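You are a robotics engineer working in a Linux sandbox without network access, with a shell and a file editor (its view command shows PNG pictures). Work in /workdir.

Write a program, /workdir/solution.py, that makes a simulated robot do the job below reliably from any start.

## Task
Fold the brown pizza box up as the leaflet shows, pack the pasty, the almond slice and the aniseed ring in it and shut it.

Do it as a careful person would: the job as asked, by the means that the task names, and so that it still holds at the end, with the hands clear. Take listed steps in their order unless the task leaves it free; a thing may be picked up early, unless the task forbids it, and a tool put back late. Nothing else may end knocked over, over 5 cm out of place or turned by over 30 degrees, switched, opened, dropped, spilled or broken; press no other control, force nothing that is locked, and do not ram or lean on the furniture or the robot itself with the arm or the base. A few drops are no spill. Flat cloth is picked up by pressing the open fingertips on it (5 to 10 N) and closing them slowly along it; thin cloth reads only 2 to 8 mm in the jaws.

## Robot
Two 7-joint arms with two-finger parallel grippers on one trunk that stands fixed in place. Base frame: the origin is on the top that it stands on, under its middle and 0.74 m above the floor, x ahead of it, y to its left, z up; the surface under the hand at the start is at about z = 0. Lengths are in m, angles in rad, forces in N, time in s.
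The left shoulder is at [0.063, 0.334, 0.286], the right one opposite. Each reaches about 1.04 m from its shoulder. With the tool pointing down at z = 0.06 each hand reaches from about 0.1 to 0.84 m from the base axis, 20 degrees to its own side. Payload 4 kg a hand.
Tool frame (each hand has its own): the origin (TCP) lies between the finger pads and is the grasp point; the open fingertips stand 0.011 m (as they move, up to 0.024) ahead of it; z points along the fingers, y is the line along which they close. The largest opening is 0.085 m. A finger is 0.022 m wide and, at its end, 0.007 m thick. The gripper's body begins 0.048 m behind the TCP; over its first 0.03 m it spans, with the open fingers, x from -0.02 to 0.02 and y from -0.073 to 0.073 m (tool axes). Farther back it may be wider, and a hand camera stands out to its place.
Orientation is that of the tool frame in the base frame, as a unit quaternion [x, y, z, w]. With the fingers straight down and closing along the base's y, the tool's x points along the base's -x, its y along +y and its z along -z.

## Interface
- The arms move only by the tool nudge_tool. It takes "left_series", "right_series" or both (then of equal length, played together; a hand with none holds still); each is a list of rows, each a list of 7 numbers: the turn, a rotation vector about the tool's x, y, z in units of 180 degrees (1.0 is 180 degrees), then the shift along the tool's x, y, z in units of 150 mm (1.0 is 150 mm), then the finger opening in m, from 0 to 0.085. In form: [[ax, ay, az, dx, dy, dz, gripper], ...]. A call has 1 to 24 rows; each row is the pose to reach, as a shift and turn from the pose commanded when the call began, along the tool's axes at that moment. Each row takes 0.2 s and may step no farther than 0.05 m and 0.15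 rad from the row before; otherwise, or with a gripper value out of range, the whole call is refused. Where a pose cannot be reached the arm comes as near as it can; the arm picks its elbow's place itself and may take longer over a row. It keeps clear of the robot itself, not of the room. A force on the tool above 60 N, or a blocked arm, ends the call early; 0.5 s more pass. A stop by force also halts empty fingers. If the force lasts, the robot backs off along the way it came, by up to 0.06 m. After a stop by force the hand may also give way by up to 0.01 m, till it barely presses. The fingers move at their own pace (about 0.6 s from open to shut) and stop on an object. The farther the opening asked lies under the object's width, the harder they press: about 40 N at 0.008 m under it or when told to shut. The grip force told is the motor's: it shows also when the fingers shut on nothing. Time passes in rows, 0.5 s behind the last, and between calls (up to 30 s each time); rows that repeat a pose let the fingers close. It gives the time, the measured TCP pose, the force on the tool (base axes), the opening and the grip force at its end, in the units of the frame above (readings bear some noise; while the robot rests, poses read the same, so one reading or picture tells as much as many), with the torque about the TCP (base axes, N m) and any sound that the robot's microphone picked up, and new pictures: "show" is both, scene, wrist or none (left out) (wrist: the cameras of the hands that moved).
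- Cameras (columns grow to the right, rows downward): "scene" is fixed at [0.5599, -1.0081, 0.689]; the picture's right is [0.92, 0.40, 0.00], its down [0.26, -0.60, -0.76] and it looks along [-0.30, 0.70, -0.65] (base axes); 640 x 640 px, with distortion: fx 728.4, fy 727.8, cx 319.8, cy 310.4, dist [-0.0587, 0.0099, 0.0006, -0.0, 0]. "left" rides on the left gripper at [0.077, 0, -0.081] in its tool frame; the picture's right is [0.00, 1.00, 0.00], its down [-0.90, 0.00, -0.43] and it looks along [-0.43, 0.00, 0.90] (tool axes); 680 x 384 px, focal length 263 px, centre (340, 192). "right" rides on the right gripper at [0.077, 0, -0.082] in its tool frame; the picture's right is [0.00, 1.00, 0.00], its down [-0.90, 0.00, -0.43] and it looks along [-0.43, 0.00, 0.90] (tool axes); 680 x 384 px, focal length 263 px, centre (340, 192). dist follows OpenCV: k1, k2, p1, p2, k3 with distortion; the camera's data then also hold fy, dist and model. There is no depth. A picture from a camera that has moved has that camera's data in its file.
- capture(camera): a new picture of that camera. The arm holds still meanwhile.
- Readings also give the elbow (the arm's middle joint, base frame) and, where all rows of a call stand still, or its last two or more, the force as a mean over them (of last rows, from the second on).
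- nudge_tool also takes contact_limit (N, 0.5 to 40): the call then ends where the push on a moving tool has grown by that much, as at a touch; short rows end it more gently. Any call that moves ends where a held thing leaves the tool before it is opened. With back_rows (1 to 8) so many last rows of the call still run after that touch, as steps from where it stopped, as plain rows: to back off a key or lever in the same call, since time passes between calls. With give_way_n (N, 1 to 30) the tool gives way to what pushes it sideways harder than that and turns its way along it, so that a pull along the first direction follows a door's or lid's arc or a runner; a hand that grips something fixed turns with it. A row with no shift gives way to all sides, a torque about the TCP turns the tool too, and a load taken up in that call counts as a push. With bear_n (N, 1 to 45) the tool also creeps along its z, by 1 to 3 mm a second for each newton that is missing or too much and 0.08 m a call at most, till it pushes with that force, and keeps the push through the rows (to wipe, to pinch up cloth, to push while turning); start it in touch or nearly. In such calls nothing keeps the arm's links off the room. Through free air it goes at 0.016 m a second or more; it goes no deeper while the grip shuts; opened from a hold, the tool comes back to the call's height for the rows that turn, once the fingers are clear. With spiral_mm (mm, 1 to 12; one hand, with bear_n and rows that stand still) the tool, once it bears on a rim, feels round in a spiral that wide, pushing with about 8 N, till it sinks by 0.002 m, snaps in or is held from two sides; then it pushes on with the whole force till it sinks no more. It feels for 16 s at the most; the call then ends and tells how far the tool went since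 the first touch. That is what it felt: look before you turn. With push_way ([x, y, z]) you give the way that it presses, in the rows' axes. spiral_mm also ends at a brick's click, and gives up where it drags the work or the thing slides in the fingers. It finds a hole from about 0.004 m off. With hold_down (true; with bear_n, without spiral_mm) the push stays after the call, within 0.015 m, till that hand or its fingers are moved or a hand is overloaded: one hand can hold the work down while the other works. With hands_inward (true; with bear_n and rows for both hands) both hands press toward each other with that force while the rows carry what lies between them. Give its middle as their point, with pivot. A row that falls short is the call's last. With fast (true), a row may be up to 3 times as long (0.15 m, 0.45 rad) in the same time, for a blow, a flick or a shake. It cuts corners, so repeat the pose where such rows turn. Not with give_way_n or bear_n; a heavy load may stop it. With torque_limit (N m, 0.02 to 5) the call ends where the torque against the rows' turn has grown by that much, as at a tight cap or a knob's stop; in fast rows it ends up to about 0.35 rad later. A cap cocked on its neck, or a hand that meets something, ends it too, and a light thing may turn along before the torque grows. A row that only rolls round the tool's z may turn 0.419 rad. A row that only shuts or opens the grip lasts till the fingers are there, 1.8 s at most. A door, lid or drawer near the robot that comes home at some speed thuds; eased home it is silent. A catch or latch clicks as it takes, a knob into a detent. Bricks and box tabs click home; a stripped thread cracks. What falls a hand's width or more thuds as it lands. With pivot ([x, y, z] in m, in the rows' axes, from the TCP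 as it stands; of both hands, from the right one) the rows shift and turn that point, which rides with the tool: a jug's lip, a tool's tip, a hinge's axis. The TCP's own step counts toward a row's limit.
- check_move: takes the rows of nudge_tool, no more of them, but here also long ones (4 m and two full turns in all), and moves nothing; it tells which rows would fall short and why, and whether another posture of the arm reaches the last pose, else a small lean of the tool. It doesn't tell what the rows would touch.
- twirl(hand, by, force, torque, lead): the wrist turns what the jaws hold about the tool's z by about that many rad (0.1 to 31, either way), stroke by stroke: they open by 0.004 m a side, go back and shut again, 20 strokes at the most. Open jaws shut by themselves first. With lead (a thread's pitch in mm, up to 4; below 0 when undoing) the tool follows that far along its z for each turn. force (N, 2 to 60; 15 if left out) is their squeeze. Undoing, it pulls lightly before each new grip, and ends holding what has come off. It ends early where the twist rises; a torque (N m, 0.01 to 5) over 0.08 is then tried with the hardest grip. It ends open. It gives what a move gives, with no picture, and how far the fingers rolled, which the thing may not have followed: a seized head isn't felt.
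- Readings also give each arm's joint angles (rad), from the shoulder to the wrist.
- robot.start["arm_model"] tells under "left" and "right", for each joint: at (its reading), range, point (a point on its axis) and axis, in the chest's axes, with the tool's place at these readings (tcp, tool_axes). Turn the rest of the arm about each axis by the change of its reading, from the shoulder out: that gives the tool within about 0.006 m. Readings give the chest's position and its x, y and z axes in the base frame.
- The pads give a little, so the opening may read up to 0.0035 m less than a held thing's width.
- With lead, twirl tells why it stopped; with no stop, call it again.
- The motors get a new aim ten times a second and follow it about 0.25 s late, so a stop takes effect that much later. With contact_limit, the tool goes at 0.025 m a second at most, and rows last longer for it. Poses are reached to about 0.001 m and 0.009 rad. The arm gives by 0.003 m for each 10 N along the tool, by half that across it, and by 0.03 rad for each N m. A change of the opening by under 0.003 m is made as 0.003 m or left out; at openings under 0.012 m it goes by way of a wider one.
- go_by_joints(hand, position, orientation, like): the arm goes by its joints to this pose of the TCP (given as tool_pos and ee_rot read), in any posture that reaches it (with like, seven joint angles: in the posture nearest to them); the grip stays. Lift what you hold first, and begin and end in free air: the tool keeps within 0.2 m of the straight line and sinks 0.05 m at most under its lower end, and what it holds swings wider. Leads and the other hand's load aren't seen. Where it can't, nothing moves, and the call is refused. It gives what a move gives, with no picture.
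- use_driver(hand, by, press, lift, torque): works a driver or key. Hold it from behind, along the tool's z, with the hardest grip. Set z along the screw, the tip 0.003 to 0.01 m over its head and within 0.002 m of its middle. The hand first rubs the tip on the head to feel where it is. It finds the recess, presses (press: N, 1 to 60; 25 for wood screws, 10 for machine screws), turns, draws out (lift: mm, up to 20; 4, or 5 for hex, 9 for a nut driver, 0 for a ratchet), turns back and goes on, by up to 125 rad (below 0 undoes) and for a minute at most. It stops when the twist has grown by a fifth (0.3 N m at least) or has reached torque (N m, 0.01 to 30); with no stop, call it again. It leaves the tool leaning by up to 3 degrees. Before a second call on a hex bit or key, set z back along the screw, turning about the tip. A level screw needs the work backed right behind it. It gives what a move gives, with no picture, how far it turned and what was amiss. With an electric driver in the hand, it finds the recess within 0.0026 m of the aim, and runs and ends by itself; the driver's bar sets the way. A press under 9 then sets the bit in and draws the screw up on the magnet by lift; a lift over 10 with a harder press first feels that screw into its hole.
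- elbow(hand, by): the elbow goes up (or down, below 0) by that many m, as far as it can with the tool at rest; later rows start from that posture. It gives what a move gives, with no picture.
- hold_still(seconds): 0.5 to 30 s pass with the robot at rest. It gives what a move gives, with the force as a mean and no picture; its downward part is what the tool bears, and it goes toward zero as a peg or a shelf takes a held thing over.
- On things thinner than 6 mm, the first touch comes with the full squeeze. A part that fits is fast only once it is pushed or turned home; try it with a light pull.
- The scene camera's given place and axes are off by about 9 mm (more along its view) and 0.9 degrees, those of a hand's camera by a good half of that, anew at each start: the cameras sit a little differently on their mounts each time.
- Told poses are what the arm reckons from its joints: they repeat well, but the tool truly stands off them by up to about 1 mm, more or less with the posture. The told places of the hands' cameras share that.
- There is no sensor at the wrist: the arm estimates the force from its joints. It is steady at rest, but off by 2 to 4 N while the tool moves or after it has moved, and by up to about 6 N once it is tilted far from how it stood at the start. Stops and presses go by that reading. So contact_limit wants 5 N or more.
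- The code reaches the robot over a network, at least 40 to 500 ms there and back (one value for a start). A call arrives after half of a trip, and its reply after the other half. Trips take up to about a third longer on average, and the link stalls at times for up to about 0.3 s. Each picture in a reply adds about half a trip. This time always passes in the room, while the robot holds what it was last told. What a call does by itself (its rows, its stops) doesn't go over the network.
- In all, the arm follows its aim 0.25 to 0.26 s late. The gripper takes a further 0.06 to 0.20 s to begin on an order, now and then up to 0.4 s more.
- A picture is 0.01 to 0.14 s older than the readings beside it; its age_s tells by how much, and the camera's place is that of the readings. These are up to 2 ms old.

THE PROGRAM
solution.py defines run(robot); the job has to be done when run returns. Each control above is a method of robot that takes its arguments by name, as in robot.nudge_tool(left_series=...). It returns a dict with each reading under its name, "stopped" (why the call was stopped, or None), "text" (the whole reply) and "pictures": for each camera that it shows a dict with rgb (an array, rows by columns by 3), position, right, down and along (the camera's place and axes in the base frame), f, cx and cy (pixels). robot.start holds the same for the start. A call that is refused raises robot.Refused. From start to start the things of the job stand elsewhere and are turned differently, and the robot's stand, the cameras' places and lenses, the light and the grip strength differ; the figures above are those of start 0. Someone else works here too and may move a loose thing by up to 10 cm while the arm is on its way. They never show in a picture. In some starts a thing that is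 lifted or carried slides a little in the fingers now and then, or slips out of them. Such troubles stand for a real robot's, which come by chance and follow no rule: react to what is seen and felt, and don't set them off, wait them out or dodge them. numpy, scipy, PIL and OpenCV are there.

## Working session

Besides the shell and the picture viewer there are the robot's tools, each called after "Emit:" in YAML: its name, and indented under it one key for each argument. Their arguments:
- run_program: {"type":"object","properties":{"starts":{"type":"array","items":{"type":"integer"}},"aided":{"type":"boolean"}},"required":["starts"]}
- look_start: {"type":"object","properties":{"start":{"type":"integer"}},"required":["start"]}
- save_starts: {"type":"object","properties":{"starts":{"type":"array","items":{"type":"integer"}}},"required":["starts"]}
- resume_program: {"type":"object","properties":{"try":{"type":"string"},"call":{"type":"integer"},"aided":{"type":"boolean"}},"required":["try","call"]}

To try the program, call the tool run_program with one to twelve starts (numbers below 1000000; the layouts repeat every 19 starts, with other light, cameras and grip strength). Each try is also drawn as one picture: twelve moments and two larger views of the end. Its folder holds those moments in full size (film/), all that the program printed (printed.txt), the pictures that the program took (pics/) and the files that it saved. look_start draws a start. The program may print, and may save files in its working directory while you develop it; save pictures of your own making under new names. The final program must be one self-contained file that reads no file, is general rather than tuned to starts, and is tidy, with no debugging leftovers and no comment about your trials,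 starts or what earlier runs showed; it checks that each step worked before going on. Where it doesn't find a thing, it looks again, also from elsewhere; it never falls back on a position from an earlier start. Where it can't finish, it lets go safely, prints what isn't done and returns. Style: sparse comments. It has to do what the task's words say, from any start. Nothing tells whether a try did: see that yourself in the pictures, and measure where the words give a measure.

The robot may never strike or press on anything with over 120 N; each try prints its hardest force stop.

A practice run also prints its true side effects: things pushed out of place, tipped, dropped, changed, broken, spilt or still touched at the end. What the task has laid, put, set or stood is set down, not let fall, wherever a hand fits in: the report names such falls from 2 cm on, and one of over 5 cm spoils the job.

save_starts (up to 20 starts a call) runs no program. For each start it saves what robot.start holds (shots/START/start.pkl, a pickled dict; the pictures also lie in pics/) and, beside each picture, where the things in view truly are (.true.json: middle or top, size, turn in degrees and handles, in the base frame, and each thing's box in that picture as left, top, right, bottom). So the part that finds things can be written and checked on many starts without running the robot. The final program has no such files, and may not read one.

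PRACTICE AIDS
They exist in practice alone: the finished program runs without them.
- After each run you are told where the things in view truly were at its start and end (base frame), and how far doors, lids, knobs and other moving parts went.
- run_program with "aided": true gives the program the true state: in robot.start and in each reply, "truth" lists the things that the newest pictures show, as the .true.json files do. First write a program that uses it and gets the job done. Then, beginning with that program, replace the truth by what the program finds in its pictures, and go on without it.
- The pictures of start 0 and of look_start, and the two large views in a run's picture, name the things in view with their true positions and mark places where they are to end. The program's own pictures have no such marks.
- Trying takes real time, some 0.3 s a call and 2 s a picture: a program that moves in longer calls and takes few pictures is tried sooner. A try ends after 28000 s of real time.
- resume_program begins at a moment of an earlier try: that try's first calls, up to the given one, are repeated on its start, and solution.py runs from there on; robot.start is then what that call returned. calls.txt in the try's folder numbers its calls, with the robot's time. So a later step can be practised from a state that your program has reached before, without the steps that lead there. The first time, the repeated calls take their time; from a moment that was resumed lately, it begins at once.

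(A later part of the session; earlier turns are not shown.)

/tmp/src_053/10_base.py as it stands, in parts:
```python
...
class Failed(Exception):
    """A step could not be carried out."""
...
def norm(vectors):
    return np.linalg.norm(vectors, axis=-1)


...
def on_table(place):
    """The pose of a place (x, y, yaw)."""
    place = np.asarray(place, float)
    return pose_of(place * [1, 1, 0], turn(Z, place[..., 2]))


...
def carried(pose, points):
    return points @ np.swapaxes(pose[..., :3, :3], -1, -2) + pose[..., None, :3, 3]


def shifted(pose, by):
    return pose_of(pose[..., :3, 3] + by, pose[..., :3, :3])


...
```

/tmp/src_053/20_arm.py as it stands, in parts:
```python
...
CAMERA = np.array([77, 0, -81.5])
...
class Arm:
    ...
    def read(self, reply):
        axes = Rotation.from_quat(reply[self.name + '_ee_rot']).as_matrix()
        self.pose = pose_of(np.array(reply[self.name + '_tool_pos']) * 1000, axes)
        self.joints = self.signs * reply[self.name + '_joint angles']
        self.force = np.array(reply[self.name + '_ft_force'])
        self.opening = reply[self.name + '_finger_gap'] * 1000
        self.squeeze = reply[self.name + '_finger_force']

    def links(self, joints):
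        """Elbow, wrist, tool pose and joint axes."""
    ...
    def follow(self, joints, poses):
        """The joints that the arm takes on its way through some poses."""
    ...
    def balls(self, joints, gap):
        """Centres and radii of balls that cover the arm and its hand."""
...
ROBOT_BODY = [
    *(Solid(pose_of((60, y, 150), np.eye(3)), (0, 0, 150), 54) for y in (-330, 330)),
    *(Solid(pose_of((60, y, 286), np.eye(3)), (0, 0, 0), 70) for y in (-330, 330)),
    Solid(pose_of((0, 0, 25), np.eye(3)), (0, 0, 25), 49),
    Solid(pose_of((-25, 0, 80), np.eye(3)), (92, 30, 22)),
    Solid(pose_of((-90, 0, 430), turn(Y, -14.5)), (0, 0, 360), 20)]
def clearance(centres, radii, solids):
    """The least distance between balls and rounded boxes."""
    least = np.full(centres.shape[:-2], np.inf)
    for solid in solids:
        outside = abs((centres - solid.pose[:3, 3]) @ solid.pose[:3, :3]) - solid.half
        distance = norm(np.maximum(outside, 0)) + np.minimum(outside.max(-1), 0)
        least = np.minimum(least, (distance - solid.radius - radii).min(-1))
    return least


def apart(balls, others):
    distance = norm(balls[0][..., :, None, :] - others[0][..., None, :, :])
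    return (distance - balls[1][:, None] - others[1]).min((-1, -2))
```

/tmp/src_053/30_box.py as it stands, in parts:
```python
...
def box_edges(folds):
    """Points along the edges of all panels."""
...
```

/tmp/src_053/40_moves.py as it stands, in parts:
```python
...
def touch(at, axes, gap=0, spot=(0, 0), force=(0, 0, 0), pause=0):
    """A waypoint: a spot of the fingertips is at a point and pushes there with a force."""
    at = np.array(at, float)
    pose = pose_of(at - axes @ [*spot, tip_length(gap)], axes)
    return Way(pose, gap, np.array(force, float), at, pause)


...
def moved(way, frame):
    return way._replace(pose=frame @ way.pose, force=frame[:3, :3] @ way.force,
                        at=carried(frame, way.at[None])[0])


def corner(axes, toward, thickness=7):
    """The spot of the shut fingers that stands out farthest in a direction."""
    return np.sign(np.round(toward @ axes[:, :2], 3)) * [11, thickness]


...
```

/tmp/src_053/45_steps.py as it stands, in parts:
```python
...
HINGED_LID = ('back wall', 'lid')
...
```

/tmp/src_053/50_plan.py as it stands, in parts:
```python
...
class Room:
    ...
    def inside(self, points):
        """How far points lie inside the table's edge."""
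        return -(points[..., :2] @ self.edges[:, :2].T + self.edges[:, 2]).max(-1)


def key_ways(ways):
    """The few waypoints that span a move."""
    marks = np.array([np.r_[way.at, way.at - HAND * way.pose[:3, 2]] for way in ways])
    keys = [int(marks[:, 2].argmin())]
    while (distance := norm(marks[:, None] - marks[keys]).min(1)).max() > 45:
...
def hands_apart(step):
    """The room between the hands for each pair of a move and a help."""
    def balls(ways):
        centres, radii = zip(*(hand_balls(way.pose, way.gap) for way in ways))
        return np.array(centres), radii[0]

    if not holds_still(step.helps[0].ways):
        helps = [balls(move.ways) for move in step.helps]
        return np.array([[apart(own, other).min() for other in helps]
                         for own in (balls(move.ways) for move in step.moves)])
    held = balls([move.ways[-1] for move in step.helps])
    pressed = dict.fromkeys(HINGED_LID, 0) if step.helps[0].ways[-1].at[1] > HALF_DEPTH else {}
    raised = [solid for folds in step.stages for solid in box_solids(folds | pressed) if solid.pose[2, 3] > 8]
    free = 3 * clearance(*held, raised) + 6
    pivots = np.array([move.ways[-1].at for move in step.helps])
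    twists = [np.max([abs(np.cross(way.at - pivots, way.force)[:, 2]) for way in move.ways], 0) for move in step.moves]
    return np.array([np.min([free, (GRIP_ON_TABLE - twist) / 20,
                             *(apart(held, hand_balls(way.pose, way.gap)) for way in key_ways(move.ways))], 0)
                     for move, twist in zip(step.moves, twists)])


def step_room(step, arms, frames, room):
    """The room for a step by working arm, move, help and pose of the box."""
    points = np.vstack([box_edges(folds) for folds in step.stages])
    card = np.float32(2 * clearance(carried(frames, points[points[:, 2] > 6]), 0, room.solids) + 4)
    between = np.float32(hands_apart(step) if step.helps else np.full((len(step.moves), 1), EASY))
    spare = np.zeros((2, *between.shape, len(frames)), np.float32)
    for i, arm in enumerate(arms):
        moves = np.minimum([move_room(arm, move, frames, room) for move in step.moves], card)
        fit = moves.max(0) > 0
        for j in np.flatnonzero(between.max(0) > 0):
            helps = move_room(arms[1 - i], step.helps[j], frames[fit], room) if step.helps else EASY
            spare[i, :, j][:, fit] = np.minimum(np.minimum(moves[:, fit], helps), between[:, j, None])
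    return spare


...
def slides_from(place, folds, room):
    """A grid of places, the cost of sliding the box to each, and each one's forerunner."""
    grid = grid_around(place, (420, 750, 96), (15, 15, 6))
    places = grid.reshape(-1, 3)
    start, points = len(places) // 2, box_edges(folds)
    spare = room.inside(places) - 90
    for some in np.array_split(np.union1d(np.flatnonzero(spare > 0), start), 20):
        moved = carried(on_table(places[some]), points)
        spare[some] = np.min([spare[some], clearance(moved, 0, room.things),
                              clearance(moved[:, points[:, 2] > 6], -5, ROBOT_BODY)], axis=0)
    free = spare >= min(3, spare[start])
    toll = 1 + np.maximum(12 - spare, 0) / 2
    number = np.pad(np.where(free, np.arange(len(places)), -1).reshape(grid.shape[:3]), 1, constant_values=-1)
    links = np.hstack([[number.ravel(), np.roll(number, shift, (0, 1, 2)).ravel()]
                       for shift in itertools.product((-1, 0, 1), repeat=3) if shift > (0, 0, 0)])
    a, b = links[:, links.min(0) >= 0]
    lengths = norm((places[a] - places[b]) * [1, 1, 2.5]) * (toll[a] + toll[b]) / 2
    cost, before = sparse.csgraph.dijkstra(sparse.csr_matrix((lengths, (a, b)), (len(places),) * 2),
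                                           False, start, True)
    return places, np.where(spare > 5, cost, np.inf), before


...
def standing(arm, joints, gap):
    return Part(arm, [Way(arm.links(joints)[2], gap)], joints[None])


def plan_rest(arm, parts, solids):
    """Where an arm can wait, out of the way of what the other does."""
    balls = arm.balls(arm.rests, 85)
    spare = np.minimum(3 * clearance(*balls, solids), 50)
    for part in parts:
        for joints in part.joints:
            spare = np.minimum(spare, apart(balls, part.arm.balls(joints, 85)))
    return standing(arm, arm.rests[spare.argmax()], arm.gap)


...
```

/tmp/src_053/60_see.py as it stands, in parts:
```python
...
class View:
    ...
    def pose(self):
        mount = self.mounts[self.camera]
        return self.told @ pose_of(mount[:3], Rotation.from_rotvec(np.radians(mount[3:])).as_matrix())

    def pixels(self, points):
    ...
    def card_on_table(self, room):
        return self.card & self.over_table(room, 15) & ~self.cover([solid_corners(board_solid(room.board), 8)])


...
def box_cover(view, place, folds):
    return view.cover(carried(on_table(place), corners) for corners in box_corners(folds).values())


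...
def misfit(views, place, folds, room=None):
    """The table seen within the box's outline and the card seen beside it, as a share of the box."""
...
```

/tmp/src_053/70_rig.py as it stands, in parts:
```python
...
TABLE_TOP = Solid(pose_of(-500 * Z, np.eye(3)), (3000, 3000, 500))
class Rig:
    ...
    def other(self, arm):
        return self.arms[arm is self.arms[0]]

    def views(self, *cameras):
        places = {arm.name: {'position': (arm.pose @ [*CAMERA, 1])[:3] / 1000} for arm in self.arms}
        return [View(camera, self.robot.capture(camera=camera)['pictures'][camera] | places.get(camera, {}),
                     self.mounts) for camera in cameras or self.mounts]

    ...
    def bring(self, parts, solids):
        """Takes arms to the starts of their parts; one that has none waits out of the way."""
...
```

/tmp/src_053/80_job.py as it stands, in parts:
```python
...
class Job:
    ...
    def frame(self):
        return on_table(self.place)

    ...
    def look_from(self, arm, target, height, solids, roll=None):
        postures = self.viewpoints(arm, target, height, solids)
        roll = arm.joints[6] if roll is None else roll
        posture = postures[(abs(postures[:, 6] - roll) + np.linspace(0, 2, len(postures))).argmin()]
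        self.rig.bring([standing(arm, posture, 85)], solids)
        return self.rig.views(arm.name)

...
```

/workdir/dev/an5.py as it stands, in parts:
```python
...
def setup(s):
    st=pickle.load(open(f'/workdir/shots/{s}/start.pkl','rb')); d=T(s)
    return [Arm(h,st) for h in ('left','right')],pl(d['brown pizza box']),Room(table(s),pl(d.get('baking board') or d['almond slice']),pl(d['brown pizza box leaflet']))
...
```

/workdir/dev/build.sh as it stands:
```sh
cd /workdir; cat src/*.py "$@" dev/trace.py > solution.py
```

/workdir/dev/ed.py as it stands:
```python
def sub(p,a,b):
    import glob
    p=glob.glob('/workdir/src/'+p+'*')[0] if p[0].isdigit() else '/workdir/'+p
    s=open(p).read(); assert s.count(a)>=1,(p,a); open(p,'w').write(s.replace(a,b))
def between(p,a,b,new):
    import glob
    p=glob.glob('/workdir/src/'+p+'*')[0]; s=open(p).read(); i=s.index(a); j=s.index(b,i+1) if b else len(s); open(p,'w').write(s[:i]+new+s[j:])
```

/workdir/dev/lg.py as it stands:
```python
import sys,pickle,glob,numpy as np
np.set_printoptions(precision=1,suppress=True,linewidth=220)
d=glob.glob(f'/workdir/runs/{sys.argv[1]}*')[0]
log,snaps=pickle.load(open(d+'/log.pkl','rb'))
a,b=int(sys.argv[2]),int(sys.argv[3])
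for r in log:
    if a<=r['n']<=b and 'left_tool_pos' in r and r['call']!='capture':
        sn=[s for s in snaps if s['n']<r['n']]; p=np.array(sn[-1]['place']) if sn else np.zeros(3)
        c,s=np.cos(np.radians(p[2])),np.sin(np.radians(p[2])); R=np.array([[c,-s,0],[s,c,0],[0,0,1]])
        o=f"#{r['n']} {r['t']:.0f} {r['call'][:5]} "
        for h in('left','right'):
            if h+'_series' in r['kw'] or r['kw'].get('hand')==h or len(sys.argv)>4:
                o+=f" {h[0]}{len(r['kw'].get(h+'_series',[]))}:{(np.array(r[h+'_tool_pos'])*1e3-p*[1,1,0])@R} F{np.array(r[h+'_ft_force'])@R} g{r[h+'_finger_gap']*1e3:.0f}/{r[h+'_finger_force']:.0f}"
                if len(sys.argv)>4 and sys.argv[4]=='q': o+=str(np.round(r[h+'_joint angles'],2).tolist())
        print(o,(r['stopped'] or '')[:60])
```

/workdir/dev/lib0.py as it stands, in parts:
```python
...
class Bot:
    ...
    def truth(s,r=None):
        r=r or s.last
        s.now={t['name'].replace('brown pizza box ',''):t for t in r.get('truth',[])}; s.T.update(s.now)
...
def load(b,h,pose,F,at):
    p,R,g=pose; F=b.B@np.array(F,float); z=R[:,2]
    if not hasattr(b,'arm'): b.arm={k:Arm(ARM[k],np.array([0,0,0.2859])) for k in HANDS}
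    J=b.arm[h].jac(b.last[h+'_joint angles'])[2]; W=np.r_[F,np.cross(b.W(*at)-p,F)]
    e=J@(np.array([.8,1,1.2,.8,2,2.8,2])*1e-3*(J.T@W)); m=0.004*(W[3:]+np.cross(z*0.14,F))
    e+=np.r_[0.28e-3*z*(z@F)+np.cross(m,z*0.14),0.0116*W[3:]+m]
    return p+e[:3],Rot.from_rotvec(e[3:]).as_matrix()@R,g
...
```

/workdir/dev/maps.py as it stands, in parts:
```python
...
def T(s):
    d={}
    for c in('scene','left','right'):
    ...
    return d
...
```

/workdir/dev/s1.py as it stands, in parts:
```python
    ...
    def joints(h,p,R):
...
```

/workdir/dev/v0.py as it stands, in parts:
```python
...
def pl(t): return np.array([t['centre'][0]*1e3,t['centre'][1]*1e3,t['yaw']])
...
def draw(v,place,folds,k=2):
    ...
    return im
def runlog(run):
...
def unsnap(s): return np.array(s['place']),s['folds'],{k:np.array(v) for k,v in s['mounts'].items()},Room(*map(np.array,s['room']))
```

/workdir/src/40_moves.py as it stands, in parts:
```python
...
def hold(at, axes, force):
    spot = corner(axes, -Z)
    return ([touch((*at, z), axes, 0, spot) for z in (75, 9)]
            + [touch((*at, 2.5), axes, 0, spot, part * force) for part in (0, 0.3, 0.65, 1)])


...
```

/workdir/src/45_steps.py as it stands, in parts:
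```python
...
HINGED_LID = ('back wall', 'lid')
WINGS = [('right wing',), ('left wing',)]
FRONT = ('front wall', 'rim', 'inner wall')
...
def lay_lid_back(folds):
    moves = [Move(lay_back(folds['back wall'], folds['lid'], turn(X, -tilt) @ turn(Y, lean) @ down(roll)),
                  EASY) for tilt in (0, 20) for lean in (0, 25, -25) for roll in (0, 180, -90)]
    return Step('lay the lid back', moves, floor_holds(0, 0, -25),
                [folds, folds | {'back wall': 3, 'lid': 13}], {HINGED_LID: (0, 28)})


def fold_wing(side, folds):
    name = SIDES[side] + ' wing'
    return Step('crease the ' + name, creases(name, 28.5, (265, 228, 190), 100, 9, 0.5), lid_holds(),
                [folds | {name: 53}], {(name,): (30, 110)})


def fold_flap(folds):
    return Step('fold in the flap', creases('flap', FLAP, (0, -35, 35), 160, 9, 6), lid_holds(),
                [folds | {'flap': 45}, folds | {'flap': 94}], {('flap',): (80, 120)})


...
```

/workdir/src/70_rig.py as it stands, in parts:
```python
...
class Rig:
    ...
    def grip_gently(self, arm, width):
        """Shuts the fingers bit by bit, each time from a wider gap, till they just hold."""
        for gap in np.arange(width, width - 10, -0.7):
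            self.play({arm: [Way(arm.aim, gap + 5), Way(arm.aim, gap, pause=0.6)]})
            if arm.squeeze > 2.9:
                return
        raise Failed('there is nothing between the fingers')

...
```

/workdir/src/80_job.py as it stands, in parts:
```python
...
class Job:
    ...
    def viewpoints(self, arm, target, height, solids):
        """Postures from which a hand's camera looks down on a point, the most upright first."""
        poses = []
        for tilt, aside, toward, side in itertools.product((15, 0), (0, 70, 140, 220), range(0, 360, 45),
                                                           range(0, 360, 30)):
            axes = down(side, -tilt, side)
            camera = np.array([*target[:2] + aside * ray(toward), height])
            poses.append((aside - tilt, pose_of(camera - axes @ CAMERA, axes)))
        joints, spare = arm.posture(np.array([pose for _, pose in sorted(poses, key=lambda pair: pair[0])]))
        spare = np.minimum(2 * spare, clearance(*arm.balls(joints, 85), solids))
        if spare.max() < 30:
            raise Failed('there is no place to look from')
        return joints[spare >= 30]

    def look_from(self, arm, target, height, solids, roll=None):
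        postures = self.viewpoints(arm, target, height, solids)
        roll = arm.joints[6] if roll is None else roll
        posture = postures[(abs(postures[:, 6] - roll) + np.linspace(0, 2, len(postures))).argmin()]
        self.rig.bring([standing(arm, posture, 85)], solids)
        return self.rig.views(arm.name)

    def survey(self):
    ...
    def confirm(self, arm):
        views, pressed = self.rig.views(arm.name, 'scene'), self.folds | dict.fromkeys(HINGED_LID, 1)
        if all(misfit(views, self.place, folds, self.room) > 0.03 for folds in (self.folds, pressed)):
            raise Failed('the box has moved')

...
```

View /tmp/o.png

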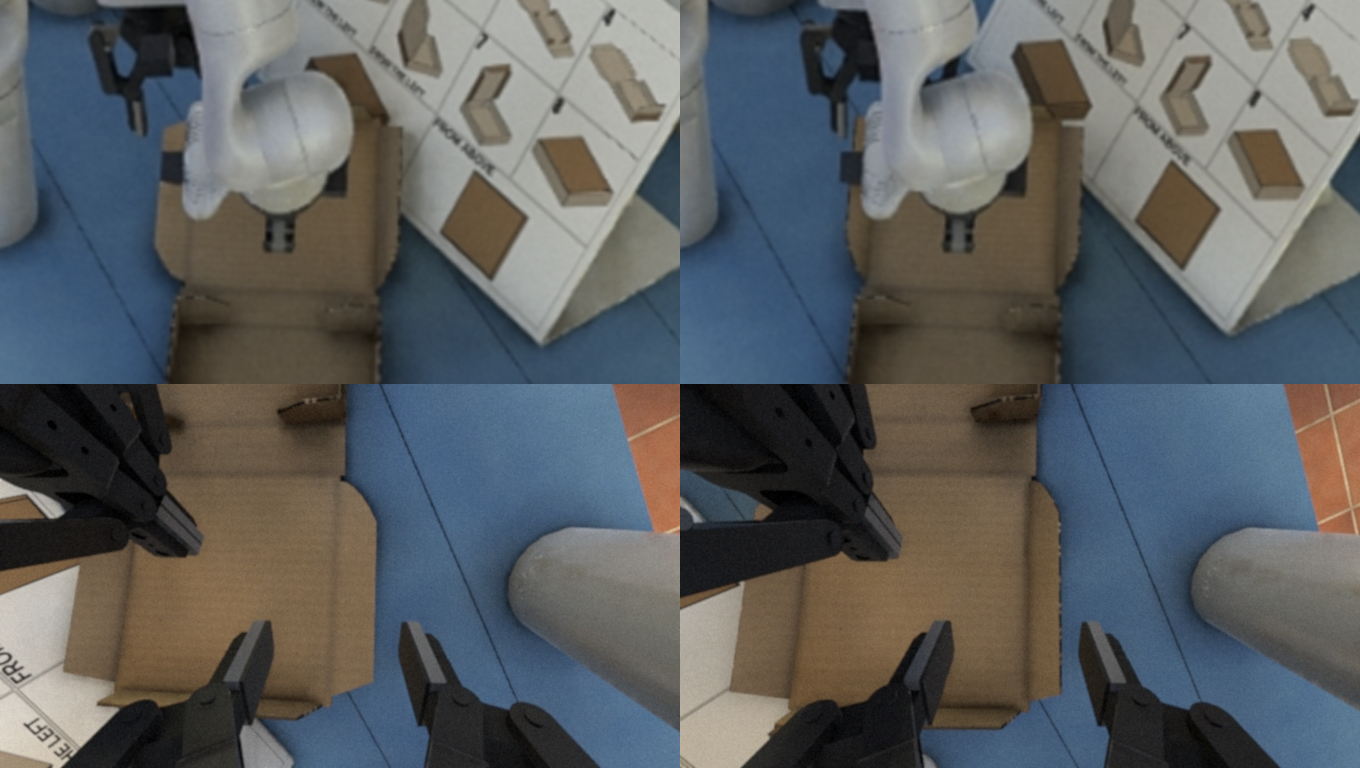

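```bash
cd /workdir; cat > /tmp/a.py <<'E'
exec(open('/workdir/dev/v0.py').read())
log,snaps,rv=runlog('053_start5')
out=[]
for n in (263,277,317):
  s=[s for s in snaps if s['n']<=n-1][-1]; place,folds,M,room=unsnap(s)
  V=rv(s['pics'],s['pics']+2,M); print([(v.n,v.camera) for v in V],{k:round(v) for k,v in folds.items() if v})
  print({k:t['now'] for v in V for k,t in v.truth.items() if abs(t.get('now',0))>1}, [v.truth.get('brown pizza box') for v in V][-1])
  f=folds|dict.fromkeys(HINGED_LID,1)
  print([misfit([v],place,g,room) for v in V for g in (folds,f)])
  for v in V:
    im=draw(v,place,f,1); c=box_cover(v,place,f)
    im[v.blue&ndimage.binary_erosion(c,iterations=4)]=(255,0,255); im[v.card_on_table(room)&~ndimage.binary_dilation(c,iterations=4)]=(0,0,255)
    if v.camera=='scene': im=cv2.getRectSubPix(cv2.resize(im,None,fx=2,fy=2),(680,384),tuple(2*v.pixels(carried(on_table(place),np.array([[0,60,30.]])))[0]))
    out.append(im)
cv2.imwrite('/tmp/o.png',np.vstack([np.hstack(out[i:i+2]) for i in (0,4)]))
E
python /tmp/a.py; python dev/lg.py 053_start5 261 268 a | cut -c1-200
```

```text
[(263, 'right'), (264, 'scene')] {'front wall': 90, 'rim': 90, 'inner wall': 90, 'back wall': 1, 'lid': 19, 'right side': 90, 'right front ear': 90, 'right back ear': 84, 'left side': 90, 'left front ear': 90, 'left back ear': 86}
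{'lid': 12.6, 'back wall': 3.8, 'right back ear': 84.0, 'left back ear': 84.7, 'right side': 90.0, 'left side': 90.3, 'rim': 88.2} {'name': 'brown pizza box', 'centre': [0.333, -0.51, 0.029], 'size': [0.173, 0.183, 0.003], 'yaw': 6.0, 'tilt': 13, 'foot_top_z': [0.006, 0.052], 'n': 264}
[np.float64(0.11275277574745049), np.float64(0.0001916276152814313), np.float64(0.2620587094271305), np.float64(0.18471014032636993)]
[(276, 'right'), (277, 'scene')] {'front wall': 90, 'rim': 90, 'inner wall': 90, 'back wall': 2, 'lid': 18, 'right side': 90, 'right front ear': 90, 'right back ear': 84, 'left side': 90, 'left front ear': 90, 'left back ear': 86}
{'lid': 12.3, 'back wall': 3.8, 'right back ear': 84.0, 'left back ear': 84.7, 'right side': 90.0, 'left side': 90.3, 'rim': 88.2} {'name': 'brown pizza box', 'centre': [0.333, -0.51, 0.029], 'size': [0.173, 0.183, 0.003], 'yaw': 6.0, 'tilt': 13, 'foot_top_z': [0.006, 0.051], 'n': 277}
[np.float64(0.11565684700330964), np.float64(0.011878430408781846), np.float64(0.26953582108958524), np.float64(0.18191679428279733)]
[(317, 'left'), (318, 'scene')] {'front wall': 90, 'rim': 90, 'inner wall': 90, 'back wall': 1, 'lid': 19, 'right side': 90, 'right front ear': 90, 'right back ear': 84, 'left side': 90, 'left front ear': 90, 'left back ear': 86}
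{'lid': 13.0, 'back wall': 4.2, 'left back ear': 84.7, 'right back ear': 84.0, 'left side': 90.3, 'right side': 90.0, 'inner wall': 90.7} {'name': 'brown pizza box', 'centre': [0.333, -0.513, 0.016], 'size': [0.173, 0.183, 0.003], 'yaw': 6.0, 'tilt': 8, 'foot_top_z': [0.002, 0.03], 'n': 318}
[np.float64(0.08411045173791934), np.float64(0.01733920864395014), np.float64(0.13635723341315678), np.float64(0.09668046778528365)]
#262 494 nudge  l4:[-16.9 247.7  35.6] F[-0.  -0.4 -0.4] g0/26 r0:[ 91.9 197.1 128.4] F[ 1.9 -0.3  0.9] g60/0 
#265 496 nudge  l1:[-17.  247.8  35.5] F[ 0.1 -0.3 -0.7] g0/27 r1:[ 91.9 197.1 128.4] F[ 1.8 -0.2  0.7] g60/0 
#266 497 nudge  l3:[-16.9 247.5 100.6] F[ 0.   0.3 -3.7] g0/27 r0:[ 91.9 197.1 128.4] F[ 1.7 -0.2  0.7] g60/0 
```

View /tmp/o.png

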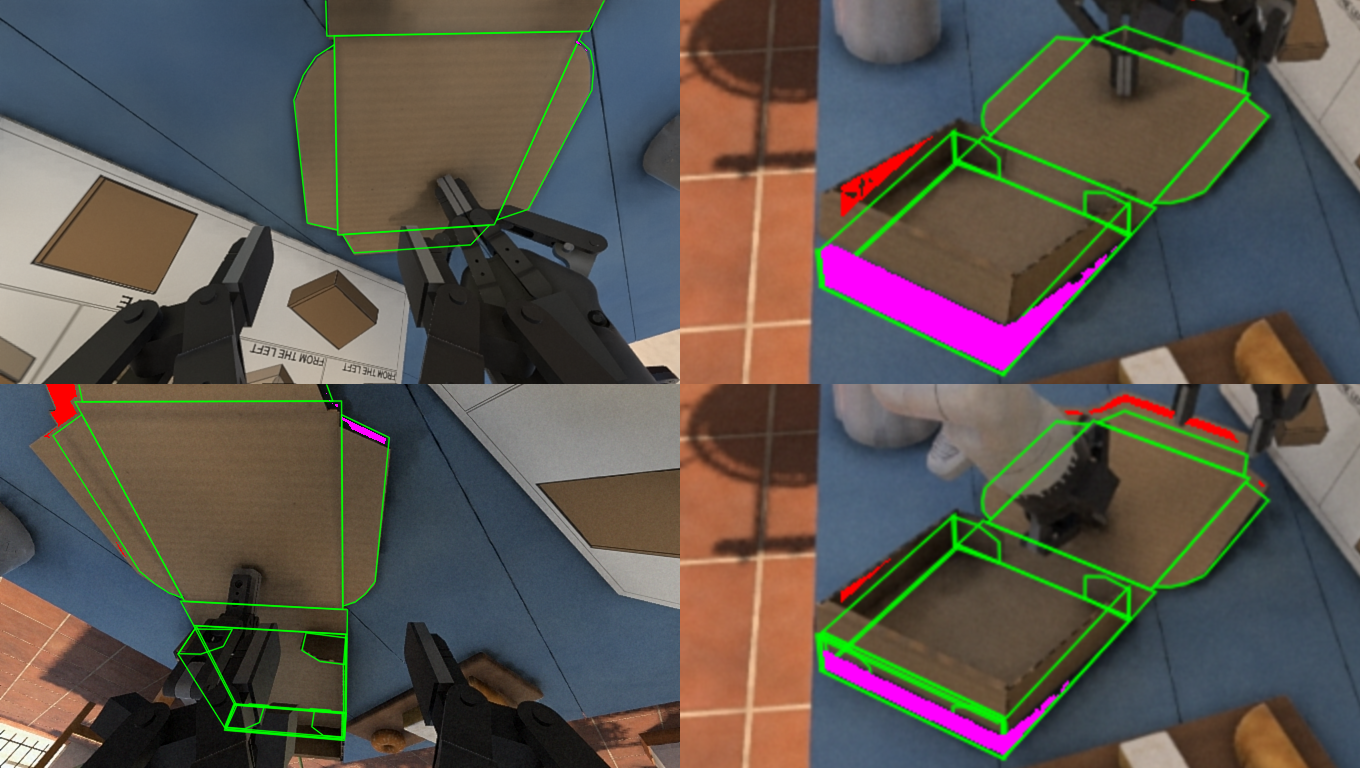

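```bash
cd /workdir; cat > /tmp/a.py <<'E'
exec(open('/workdir/dev/v0.py').read())
log,snaps=pickle.load(open('/workdir/runs/053_start6/log.pkl','rb'))
for l in log: print(l['n'],l['call'],l.get('left_joint angles'),l.get('right_joint angles'))
class Rb:
    class Refused(Exception): pass
r=Rb(); r.start=pickle.load(open(f'/workdir/shots/6/start.pkl','rb')); job=Job(r); rig=job.rig
def setj(a,j): a.joints=j; a.pose=a.aim=a.links(j)[2]; print('swing',a.name,j,a.pose[:3,3])
rig.swing=setj
l=[l for l in log if l['call']=='go_by_joints'][1]
for a in job.arms: a.read(l); a.aim=a.pose
_pr=plan_route
def plan_route(arm,goal,gap,solids,other):
    r=_pr(arm,goal,gap,solids,other)
    if r is None:
        b=arm.balls(goal,gap); print('NO',arm.name,arm.joints,goal,round(float(clearance(*b,solids))),round(float(apart(b,other))),round(float(clearance(*arm.balls(arm.joints,gap),solids))),flush=True)
    return r
unknown = ROBOT_BODY + [TABLE_TOP._replace(pose=shifted(TABLE_TOP.pose, 265 * Z))]
job.place=pl(T(6)['brown pizza box']); rig.views=lambda *a:[]
for a in job.arms: print(a.name,a.rests[:,0],clearance(*a.balls(a.rests,85),unknown))
for arm, sign in itertools.product(job.arms, (-1, 1)): job.look_from(arm, job.frame @ (0, 70, 0, 1), 440, unknown, sign * 1.3)
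E
python /tmp/a.py
```

```text
1 nudge_tool [0.771, 0.393, -0.103, 1.272, 0.038, 1.477, 2.269] [-0.182, 0.604, 0.59, 1.339, -0.337, 1.297, -2.363]
2 nudge_tool [0.771, 0.394, -0.103, 1.272, 0.038, 1.477, 2.269] [-0.19, 0.559, 0.611, 1.161, -0.312, 1.508, -2.396]
3 capture None None
4 capture None None
5 go_by_joints [0.857, 0.037, 0.024, 1.62, -0.002, 1.484, 0.01] [-0.192, 0.56, 0.611, 1.161, -0.312, 1.508, -2.396]
6 go_by_joints [0.857, 0.038, 0.024, 1.62, -0.002, 1.484, 0.01] [-0.4, 0.031, 0.122, 1.623, -0.003, 1.482, 0.009]
7 capture None None
8 capture None None
9 capture None None
10 go_by_joints [0.857, 0.038, 0.024, 1.62, -0.002, 1.484, 0.01] [-0.166, -0.154, 0.003, 1.44, 0.0, 1.85, 0.005]
11 nudge_tool [0.857, 0.037, 0.024, 1.62, -0.002, 1.484, 0.01] [-0.166, -0.15, 0.005, 1.44, -0.002, 1.85, 0.005]
left [-0.84 -0.84 -0.49 -0.49 -1.19 -1.19 -0.14 -0.14 -1.54 -1.54  0.29  0.29 -1.97 -1.97  0.73  0.73 -2.41 -2.41] [ 39.11  39.15  39.11  39.16  39.11  39.15  39.11  39.15  39.12  39.14  39.11  39.15 -38.73  27.43  39.12  39.13  37.96  39.11]
right [-0.51 -0.51 -0.16 -0.16 -0.86 -0.86  0.19  0.19 -1.21 -1.21  0.62  0.62 -1.65 -1.65  1.06  1.06 -2.08 -2.08] [39.11 39.16 39.11 39.15 39.11 39.15 39.11 39.15 39.11 39.15 39.12 39.14 39.12 39.13 39.12 39.12 39.12 39.12]
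swing right [-0.16 -0.15 -0.    1.44  0.    1.85  0.  ] [ 296.63 -368.79  480.  ]
swing left [-1.47  0.81  0.    0.55  0.21  1.62 -0.92] [ 192.28 -319.73  341.35]
NO right [-0.16 -0.15 -0.    1.44  0.    1.85  0.  ] [-0.51  0.04  0.    1.62  0.    1.49  0.  ] 39 -39 39
NO left [-1.47  0.81  0.    0.55  0.21  1.62 -0.92] [-1.16  0.81  0.    0.56 -0.21  1.62  0.91] 39 -16 39
NO right [-0.16 -0.15 -0.    1.44  0.    1.85  0.  ] [-0.51  0.04  0.    1.62  0.    1.49  0.  ] 39 -39 39
NO left [-1.47  0.81  0.    0.55  0.21  1.62 -0.92] [-1.16  0.81  0.    0.56 -0.21  1.62  0.91] 39 -16 39
swing left [-0.84  0.04  0.    1.62  0.    1.49  0.  ] [280.07  84.38 370.  ]
swing right [-0.51  0.04  0.    1.62  0.    1.49  0.  ] [ 347.51 -491.53  370.  ]
swing left [-1.16  0.81  0.    0.56 -0.21  1.62  0.91] [ 265.07 -300.22  341.35]
swing left [-0.84  0.04  0.    1.62  0.    1.49  0.  ] [280.07  84.38 370.  ]
swing right [-0.92 -0.52 -0.    2.13  0.26  1.51 -1.46] [ 192.28 -373.01  341.35]
swing right [ 0.67 -0.59 -0.    2.15 -0.24  1.49  1.2 ] [ 192.28 -319.73  341.35]
```

```bash
cd /workdir; cat > /tmp/a.py <<'E'
import pickle
log,snaps=pickle.load(open('/workdir/runs/053_start3/log.pkl','rb'))
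for l in log:
    if 366<l['n']<378 or 389<l['n']<398 or 409<l['n']<420:
        s=l['kw'].get('right_series') or l['kw'].get('left_series'); a='right' if 'right_series' in l['kw'] else 'left'
        if s: print(l['n'],a[0],round(s[-1][-1]*1e3,1),round(l[a+'_finger_gap']*1e3,1),l[a+'_finger_force'],l[a+'_ft_force'][2],end=' | ')
E
python /tmp/a.py
```

```text
367 r 65.0 65.1 0.2 -0.9 | 368 r 65.0 65.1 0.1 -1.3 | 369 r 37.0 37.3 0.0 -1.3 | 370 r 36.3 36.8 1.1 -1.3 | 371 r 35.6 36.3 2.1 -1.1 | 372 r 34.9 36.3 2.9 -1.2 | 373 r 34.2 36.1 4.6 -1.1 | 374 r 34.2 36.1 4.4 -1.0 | 375 r 34.2 36.1 4.3 -1.4 | 376 r 34.2 36.1 4.4 -1.1 | 377 r 46.2 46.5 0.1 -0.7 | 390 r 66.0 66.5 0.0 -0.5 | 391 r 38.0 38.4 0.2 -0.4 | 392 r 37.3 38.0 1.3 -0.4 | 393 r 36.6 37.3 6.3 -0.3 | 394 r 36.6 37.3 6.2 -1.3 | 395 r 36.6 37.3 6.3 -0.6 | 396 r 36.6 37.3 6.5 -1.0 | 397 r 48.6 48.8 0.2 -0.9 | 410 r 80.0 80.5 0.1 -1.3 | 411 r 52.0 52.4 0.0 -1.2 | 412 r 51.3 51.5 1.0 -1.1 | 413 r 50.6 51.5 1.1 -0.8 | 414 r 49.9 51.3 1.9 -1.0 | 415 r 49.2 50.8 4.0 -0.4 | 416 r 49.2 50.8 4.1 0.4 | 417 r 49.2 50.8 3.9 -0.7 | 418 r 49.2 50.4 3.5 -0.5 | 419 r 61.2 61.2 0.0 -0.3 | 
```

```bash
cd /workdir; cat > /tmp/e.py <<'E'
exec(open('/workdir/dev/ed.py').read())
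sub('70','np.arange(width, width - 10, -0.7)','np.arange(width + 0.3, width - 8, -0.35)')
sub('70','arm.squeeze > 2.9','arm.squeeze > 2.7')
sub('40','''    spot = corner(axes, -Z)
    return ([touch((*at, z), axes, 0, spot) for z in (75, 9)]''','''    spot, clear = corner(axes, -Z), 9 + 0.4 * max(0, at[1] - 110)
    return ([touch((*at, z), axes, 0, spot) for z in (max(75, clear + 25), clear, 9)]''')
sub('80','''        views, pressed = self.rig.views(arm.name, 'scene'), self.folds | dict.fromkeys(HINGED_LID, 1)
        if all(misfit(views, self.place, folds, self.room) > 0.03 for folds in (self.folds, pressed)):''','''        if misfit(self.rig.views(arm.name, 'scene'), self.place, self.folds, self.room) > 0.04:''')
sub('45',"WINGS = [","FLAT_LID = dict.fromkeys(HINGED_LID, 0)\nWINGS = [")
sub('45',"[folds, folds | {'back wall': 3, 'lid': 13}]","[folds, folds | FLAT_LID, folds | {'back wall': 4, 'lid': 14}]")
sub('45',"[folds | {name: 53}]","[folds | FLAT_LID, folds | {name: 53}]")
sub('45',"[folds | {'flap': 45}, folds | {'flap': 94}]","[folds | FLAT_LID, folds | {'flap': 45}, folds | {'flap': 94}]")
sub('50',"pressed = dict.fromkeys(HINGED_LID, 0) if","pressed = FLAT_LID if")
sub('50','''    points = np.vstack([box_edges(folds) for folds in step.stages])
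    card = np.float32(2 * clearance(carried(frames, points[points[:, 2] > 6]), 0, room.solids) + 4)
''','''    card = np.float32(2 * room.round(np.vstack([box_edges(folds) for folds in step.stages]), frames) + 4)
''')
sub('50','''        return -(points[..., :2] @ self.edges[:, :2].T + self.edges[:, 2]).max(-1)
''','''        return -(points[..., :2] @ self.edges[:, :2].T + self.edges[:, 2]).max(-1)

    def round(self, card, frames, slack=0):
        """The room round points of the card in some frames; where flat, it passes under the robot."""
        return np.minimum(clearance(carried(frames, card), 0, self.things),
                          clearance(carried(frames, card[card[:, 2] > 6]), -slack, ROBOT_BODY))
''')
sub('50','''        moved = carried(on_table(places[some]), points)
        spare[some] = np.min([spare[some], clearance(moved, 0, room.things),
                              clearance(moved[:, points[:, 2] > 6], -5, ROBOT_BODY)], axis=0)
''','''        spare[some] = np.minimum(spare[some], room.round(points, on_table(places[some]), 5))
''')
between('50','def plan_rest','def plan_route','''def rest_room(arm, parts, solids):
    """The room that an arm has at each of its rests while the other plays its parts."""
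    balls = arm.balls(arm.rests, 85)
    return np.min([np.minimum(3 * clearance(*balls, solids), 50),
                   *(apart(balls, part.arm.balls(joints, 85)) for part in parts for joints in part.joints)], 0)


def plan_rest(arm, parts, solids):
    """Where an arm can wait, out of the way of what the other does."""
    free = rest_room(arm, [standing(part.arm, part.arm.joints, 85) for part in parts], solids) > 15
    return standing(arm, arm.rests[(rest_room(arm, parts, solids) + free).argmax()], arm.gap)


''')
sub('80','''        posture = postures[(abs(postures[:, 6] - roll) + np.linspace(0, 2, len(postures))).argmin()]
        self.rig.bring([standing(arm, posture, 85)], solids)
        return self.rig.views(arm.name)
''','''        for posture in postures[(abs(postures[:, 6] - roll) + np.linspace(0, 2, len(postures))).argsort()]:
            if rest_room(self.rig.other(arm), parts := [standing(arm, posture, 85)], solids).max() > 25:
                self.rig.bring(parts, solids)
                return self.rig.views(arm.name)
        raise Failed('there is no place to look from')
''')
sub('80','''        spare = np.minimum(2 * spare, clearance(*arm.balls(joints, 85), solids))
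        if spare.max() < 30:
            raise Failed('there is no place to look from')
        return joints[spare >= 30]
''','''        return joints[np.minimum(2 * spare, clearance(*arm.balls(joints, 85), solids)) > 30]
''')
E
python /tmp/e.py; cat dev/ed.py; grep -n "def plan_route" -B4 src/50_plan.py
cat > dev/drys.py <<'E'
# dry survey routes on all layouts
exec(open('/workdir/dev/an5.py').read().split("if __name__")[0])
class Rb:
    class Refused(Exception): pass
for s in range(19):
    r=Rb(); r.start=pickle.load(open(f'/workdir/shots/{s}/start.pkl','rb')); job=Job(r); rig=job.rig; n=[0]; _,job.place,job.room=setup(s)
    def setj(a,j): a.joints=j; a.pose=a.aim=a.links(j)[2]; n[0]+=1
    rig.swing=setj; rig.views=lambda *a:[]
    for a in job.arms: setj(a,a.follow(a.joints,[shifted(a.pose,max(0,310-a.pose[2,3])*Z)])[0])
    unknown = ROBOT_BODY + [TABLE_TOP._replace(pose=shifted(TABLE_TOP.pose, 265 * Z))]; o=[]
    try:
        rig.bring([],unknown)
        for arm, sign in itertools.product(job.arms, (-1, 1)): job.look_from(arm, job.frame @ (0, 70, 0, 1), 440, unknown, sign * 1.3); o.append(round(norm((arm.pose@[*CAMERA,1]-job.frame @ (0, 70, 0, 1))[:2])))
        for arm in job.arms[::-1]: job.look_from(arm, job.frame @ (0, 30, 0, 1), 240, job.solids, 0); o.append(round(norm((arm.pose@[*CAMERA,1]-job.frame @ (0, 30, 0, 1))[:2])))
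    except Failed as e: o.append(e)
    print(s,job.place,n,o,round(float(job.room.round(box_edges({}),job.frame[None])[0])))
E
OMP_NUM_THREADS=1 python dev/drys.py
```

```text
def sub(p,a,b):
    import glob
    p=glob.glob('/workdir/src/'+p+'*')[0] if p[0].isdigit() else '/workdir/'+p
    s=open(p).read(); assert s.count(a)>=1,(p,a); open(p,'w').write(s.replace(a,b))
def between(p,a,b,new):
    import glob
    p=glob.glob('/workdir/src/'+p+'*')[0]; s=open(p).read(); i=s.index(a); j=s.index(b,i+1) if b else len(s); open(p,'w').write(s[:i]+new+s[j:])
297-    free = rest_room(arm, [standing(part.arm, part.arm.joints, 85) for part in parts], solids) > 15
298-    return standing(arm, arm.rests[(rest_room(arm, parts, solids) + free).argmax()], arm.gap)
299-
300-
301:def plan_route(arm, goal, gap, solids, other):Traceback (most recent call last):
  File "/workdir/dev/drys.py", line 16, in <module>
    print(s,job.place,n,o,round(float(job.room.round(box_edges({}),job.frame[None])[0])))
                                      ~~~~~~~~~~~~~~^^^^^^^^^^^^^^^^^^^^^^^^^^^^^^^
  File "<string>", line 804, in round
  File "<string>", line 231, in clearance
    return umr_minimum(a, axis, None, out, keepdims, initial, where)
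ValueError: zero-size array to reduction operation minimum which has no identity
```

```bash
cd /workdir; sed -i 's/room\.round(/room.around(/; s/def round(self/def around(self/' src/50_plan.py dev/drys.py; sed -i 's/(distance - solid.radius - radii).min(-1))/(distance - solid.radius - radii).min(-1, initial=np.inf))/' src/20_arm.py; OMP_NUM_THREADS=1 python dev/drys.py
```

```text
0 [ 263. -376.   23.] [14] [70, 0, 0, 0, 140, 0] 10
1 [ 345. -419.   17.] [12] [140, 70, 0, 0, 0, 0] 8
2 [ 301. -355.   60.] [14] [70, 0, 0, 0, 70, 0] 18
3 [ 291. -461.   33.] [12] [140, 70, 0, 0, 70, 0] 24
4 [ 279. -443.   69.] [14] [140, 70, 0, 0, 70, 0] 12
5 [ 317. -361.   72.] [12] [140, 0, 0, 0, 70, 0] 50
6 [ 305. -368.   72.] [14] [140, 0, 0, 0, 70, 0] 47
7 [ 275. -311.   42.] [14] [0, 0, 0, 0, 70, 0] 16
8 [ 294. -369.   44.] [13] [70, 0, 0, 0, 70, 0] 12
9 [ 176. -214.   34.] [12] [0, 0, 0, 0, 140, 0] 65
10 [169.  58. -14.] [14] [0, 0, 0, 0, 0, 0] 57
11 [ 263. -429.   18.] [14] [140, 70, 0, 0, 70, 0] 42
12 [ 313. -437.   66.] [12] [140, 70, 0, 0, 70, 0] 2
13 [ 275. -416.   19.] [14] [140, 70, 0, 0, 70, 0] 21
14 [ 269. -413.   25.] [14] [140, 0, 0, 0, 70, 0] 19
15 [ 306. -419.   51.] [14] [70, 70, 0, 0, 70, 0] 55
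16 [ 189. -168.   20.] [12] [0, 0, 0, 0, 70, 0] 22
17 [  60. -160.   -5.] [12] [0, 0, 0, 0, 70, 0] 74
18 [ 278. -421.   44.] [14] [140, 70, 0, 0, 70, 0] 18
```

```bash
cd /workdir; cat > /tmp/e.py <<'E'
exec(open('/workdir/dev/ed.py').read())
sub('50','''    card = np.float32(2 * room.around(np.vstack([box_edges(folds) for folds in step.stages]), frames) + 4)
''','''    edges = np.array([box_edges(folds) for folds in step.stages])
    card = np.float32(2 * room.around(np.vstack(edges[:, edges[..., 2].max(0) > 6]), frames) + 4)
''')
E
python /tmp/e.py; export OMP_NUM_THREADS=1; (timeout 560 python dev/dry.py 12 > /tmp/d0.txt 2>&1 &) ; timeout 560 python dev/dry.py 3 > /tmp/d1.txt 2>&1; sleep 20; cat /tmp/d0.txt /tmp/d1.txt; sh dev/build.sh
```

```text
12 [ 313. -437.   66.] tlsR ->[ 298. -332.   12.] trsR rbeL lbeL rfeR lfeR tfwR tfwR tthR ottL tbwL tlbL trwR tlwL itfL tbwL8 pas alm ani ->[ 358. -377.  -78.] itbR tlsR 135s
3 [ 291. -461.   33.] trsR8 ->[ 321. -416.   87.] tlsR rbeL lbeR rfeL lfeR tfwR tfwR tthR ->[ 351. -536.    9.] ottL tbwL tlbL trwL tlwL itfL tbwL8 pas alm ani ->[ 336. -371.   81.] itbL tlsR 132s
```

```bash
cd /workdir; sh dev/build.sh; python -c "import ast;ast.parse(open('solution.py').read())"; grep -c "room.around" solution.py; rm -rf /tmp/src_054; cp -r src /tmp/src_054; df -h /workdir | tail -1; ls runs | tail -3
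```

```text
2
/dev/vda        252G  3.1G   79G   4% /
053_start3
053_start5
053_start6
```

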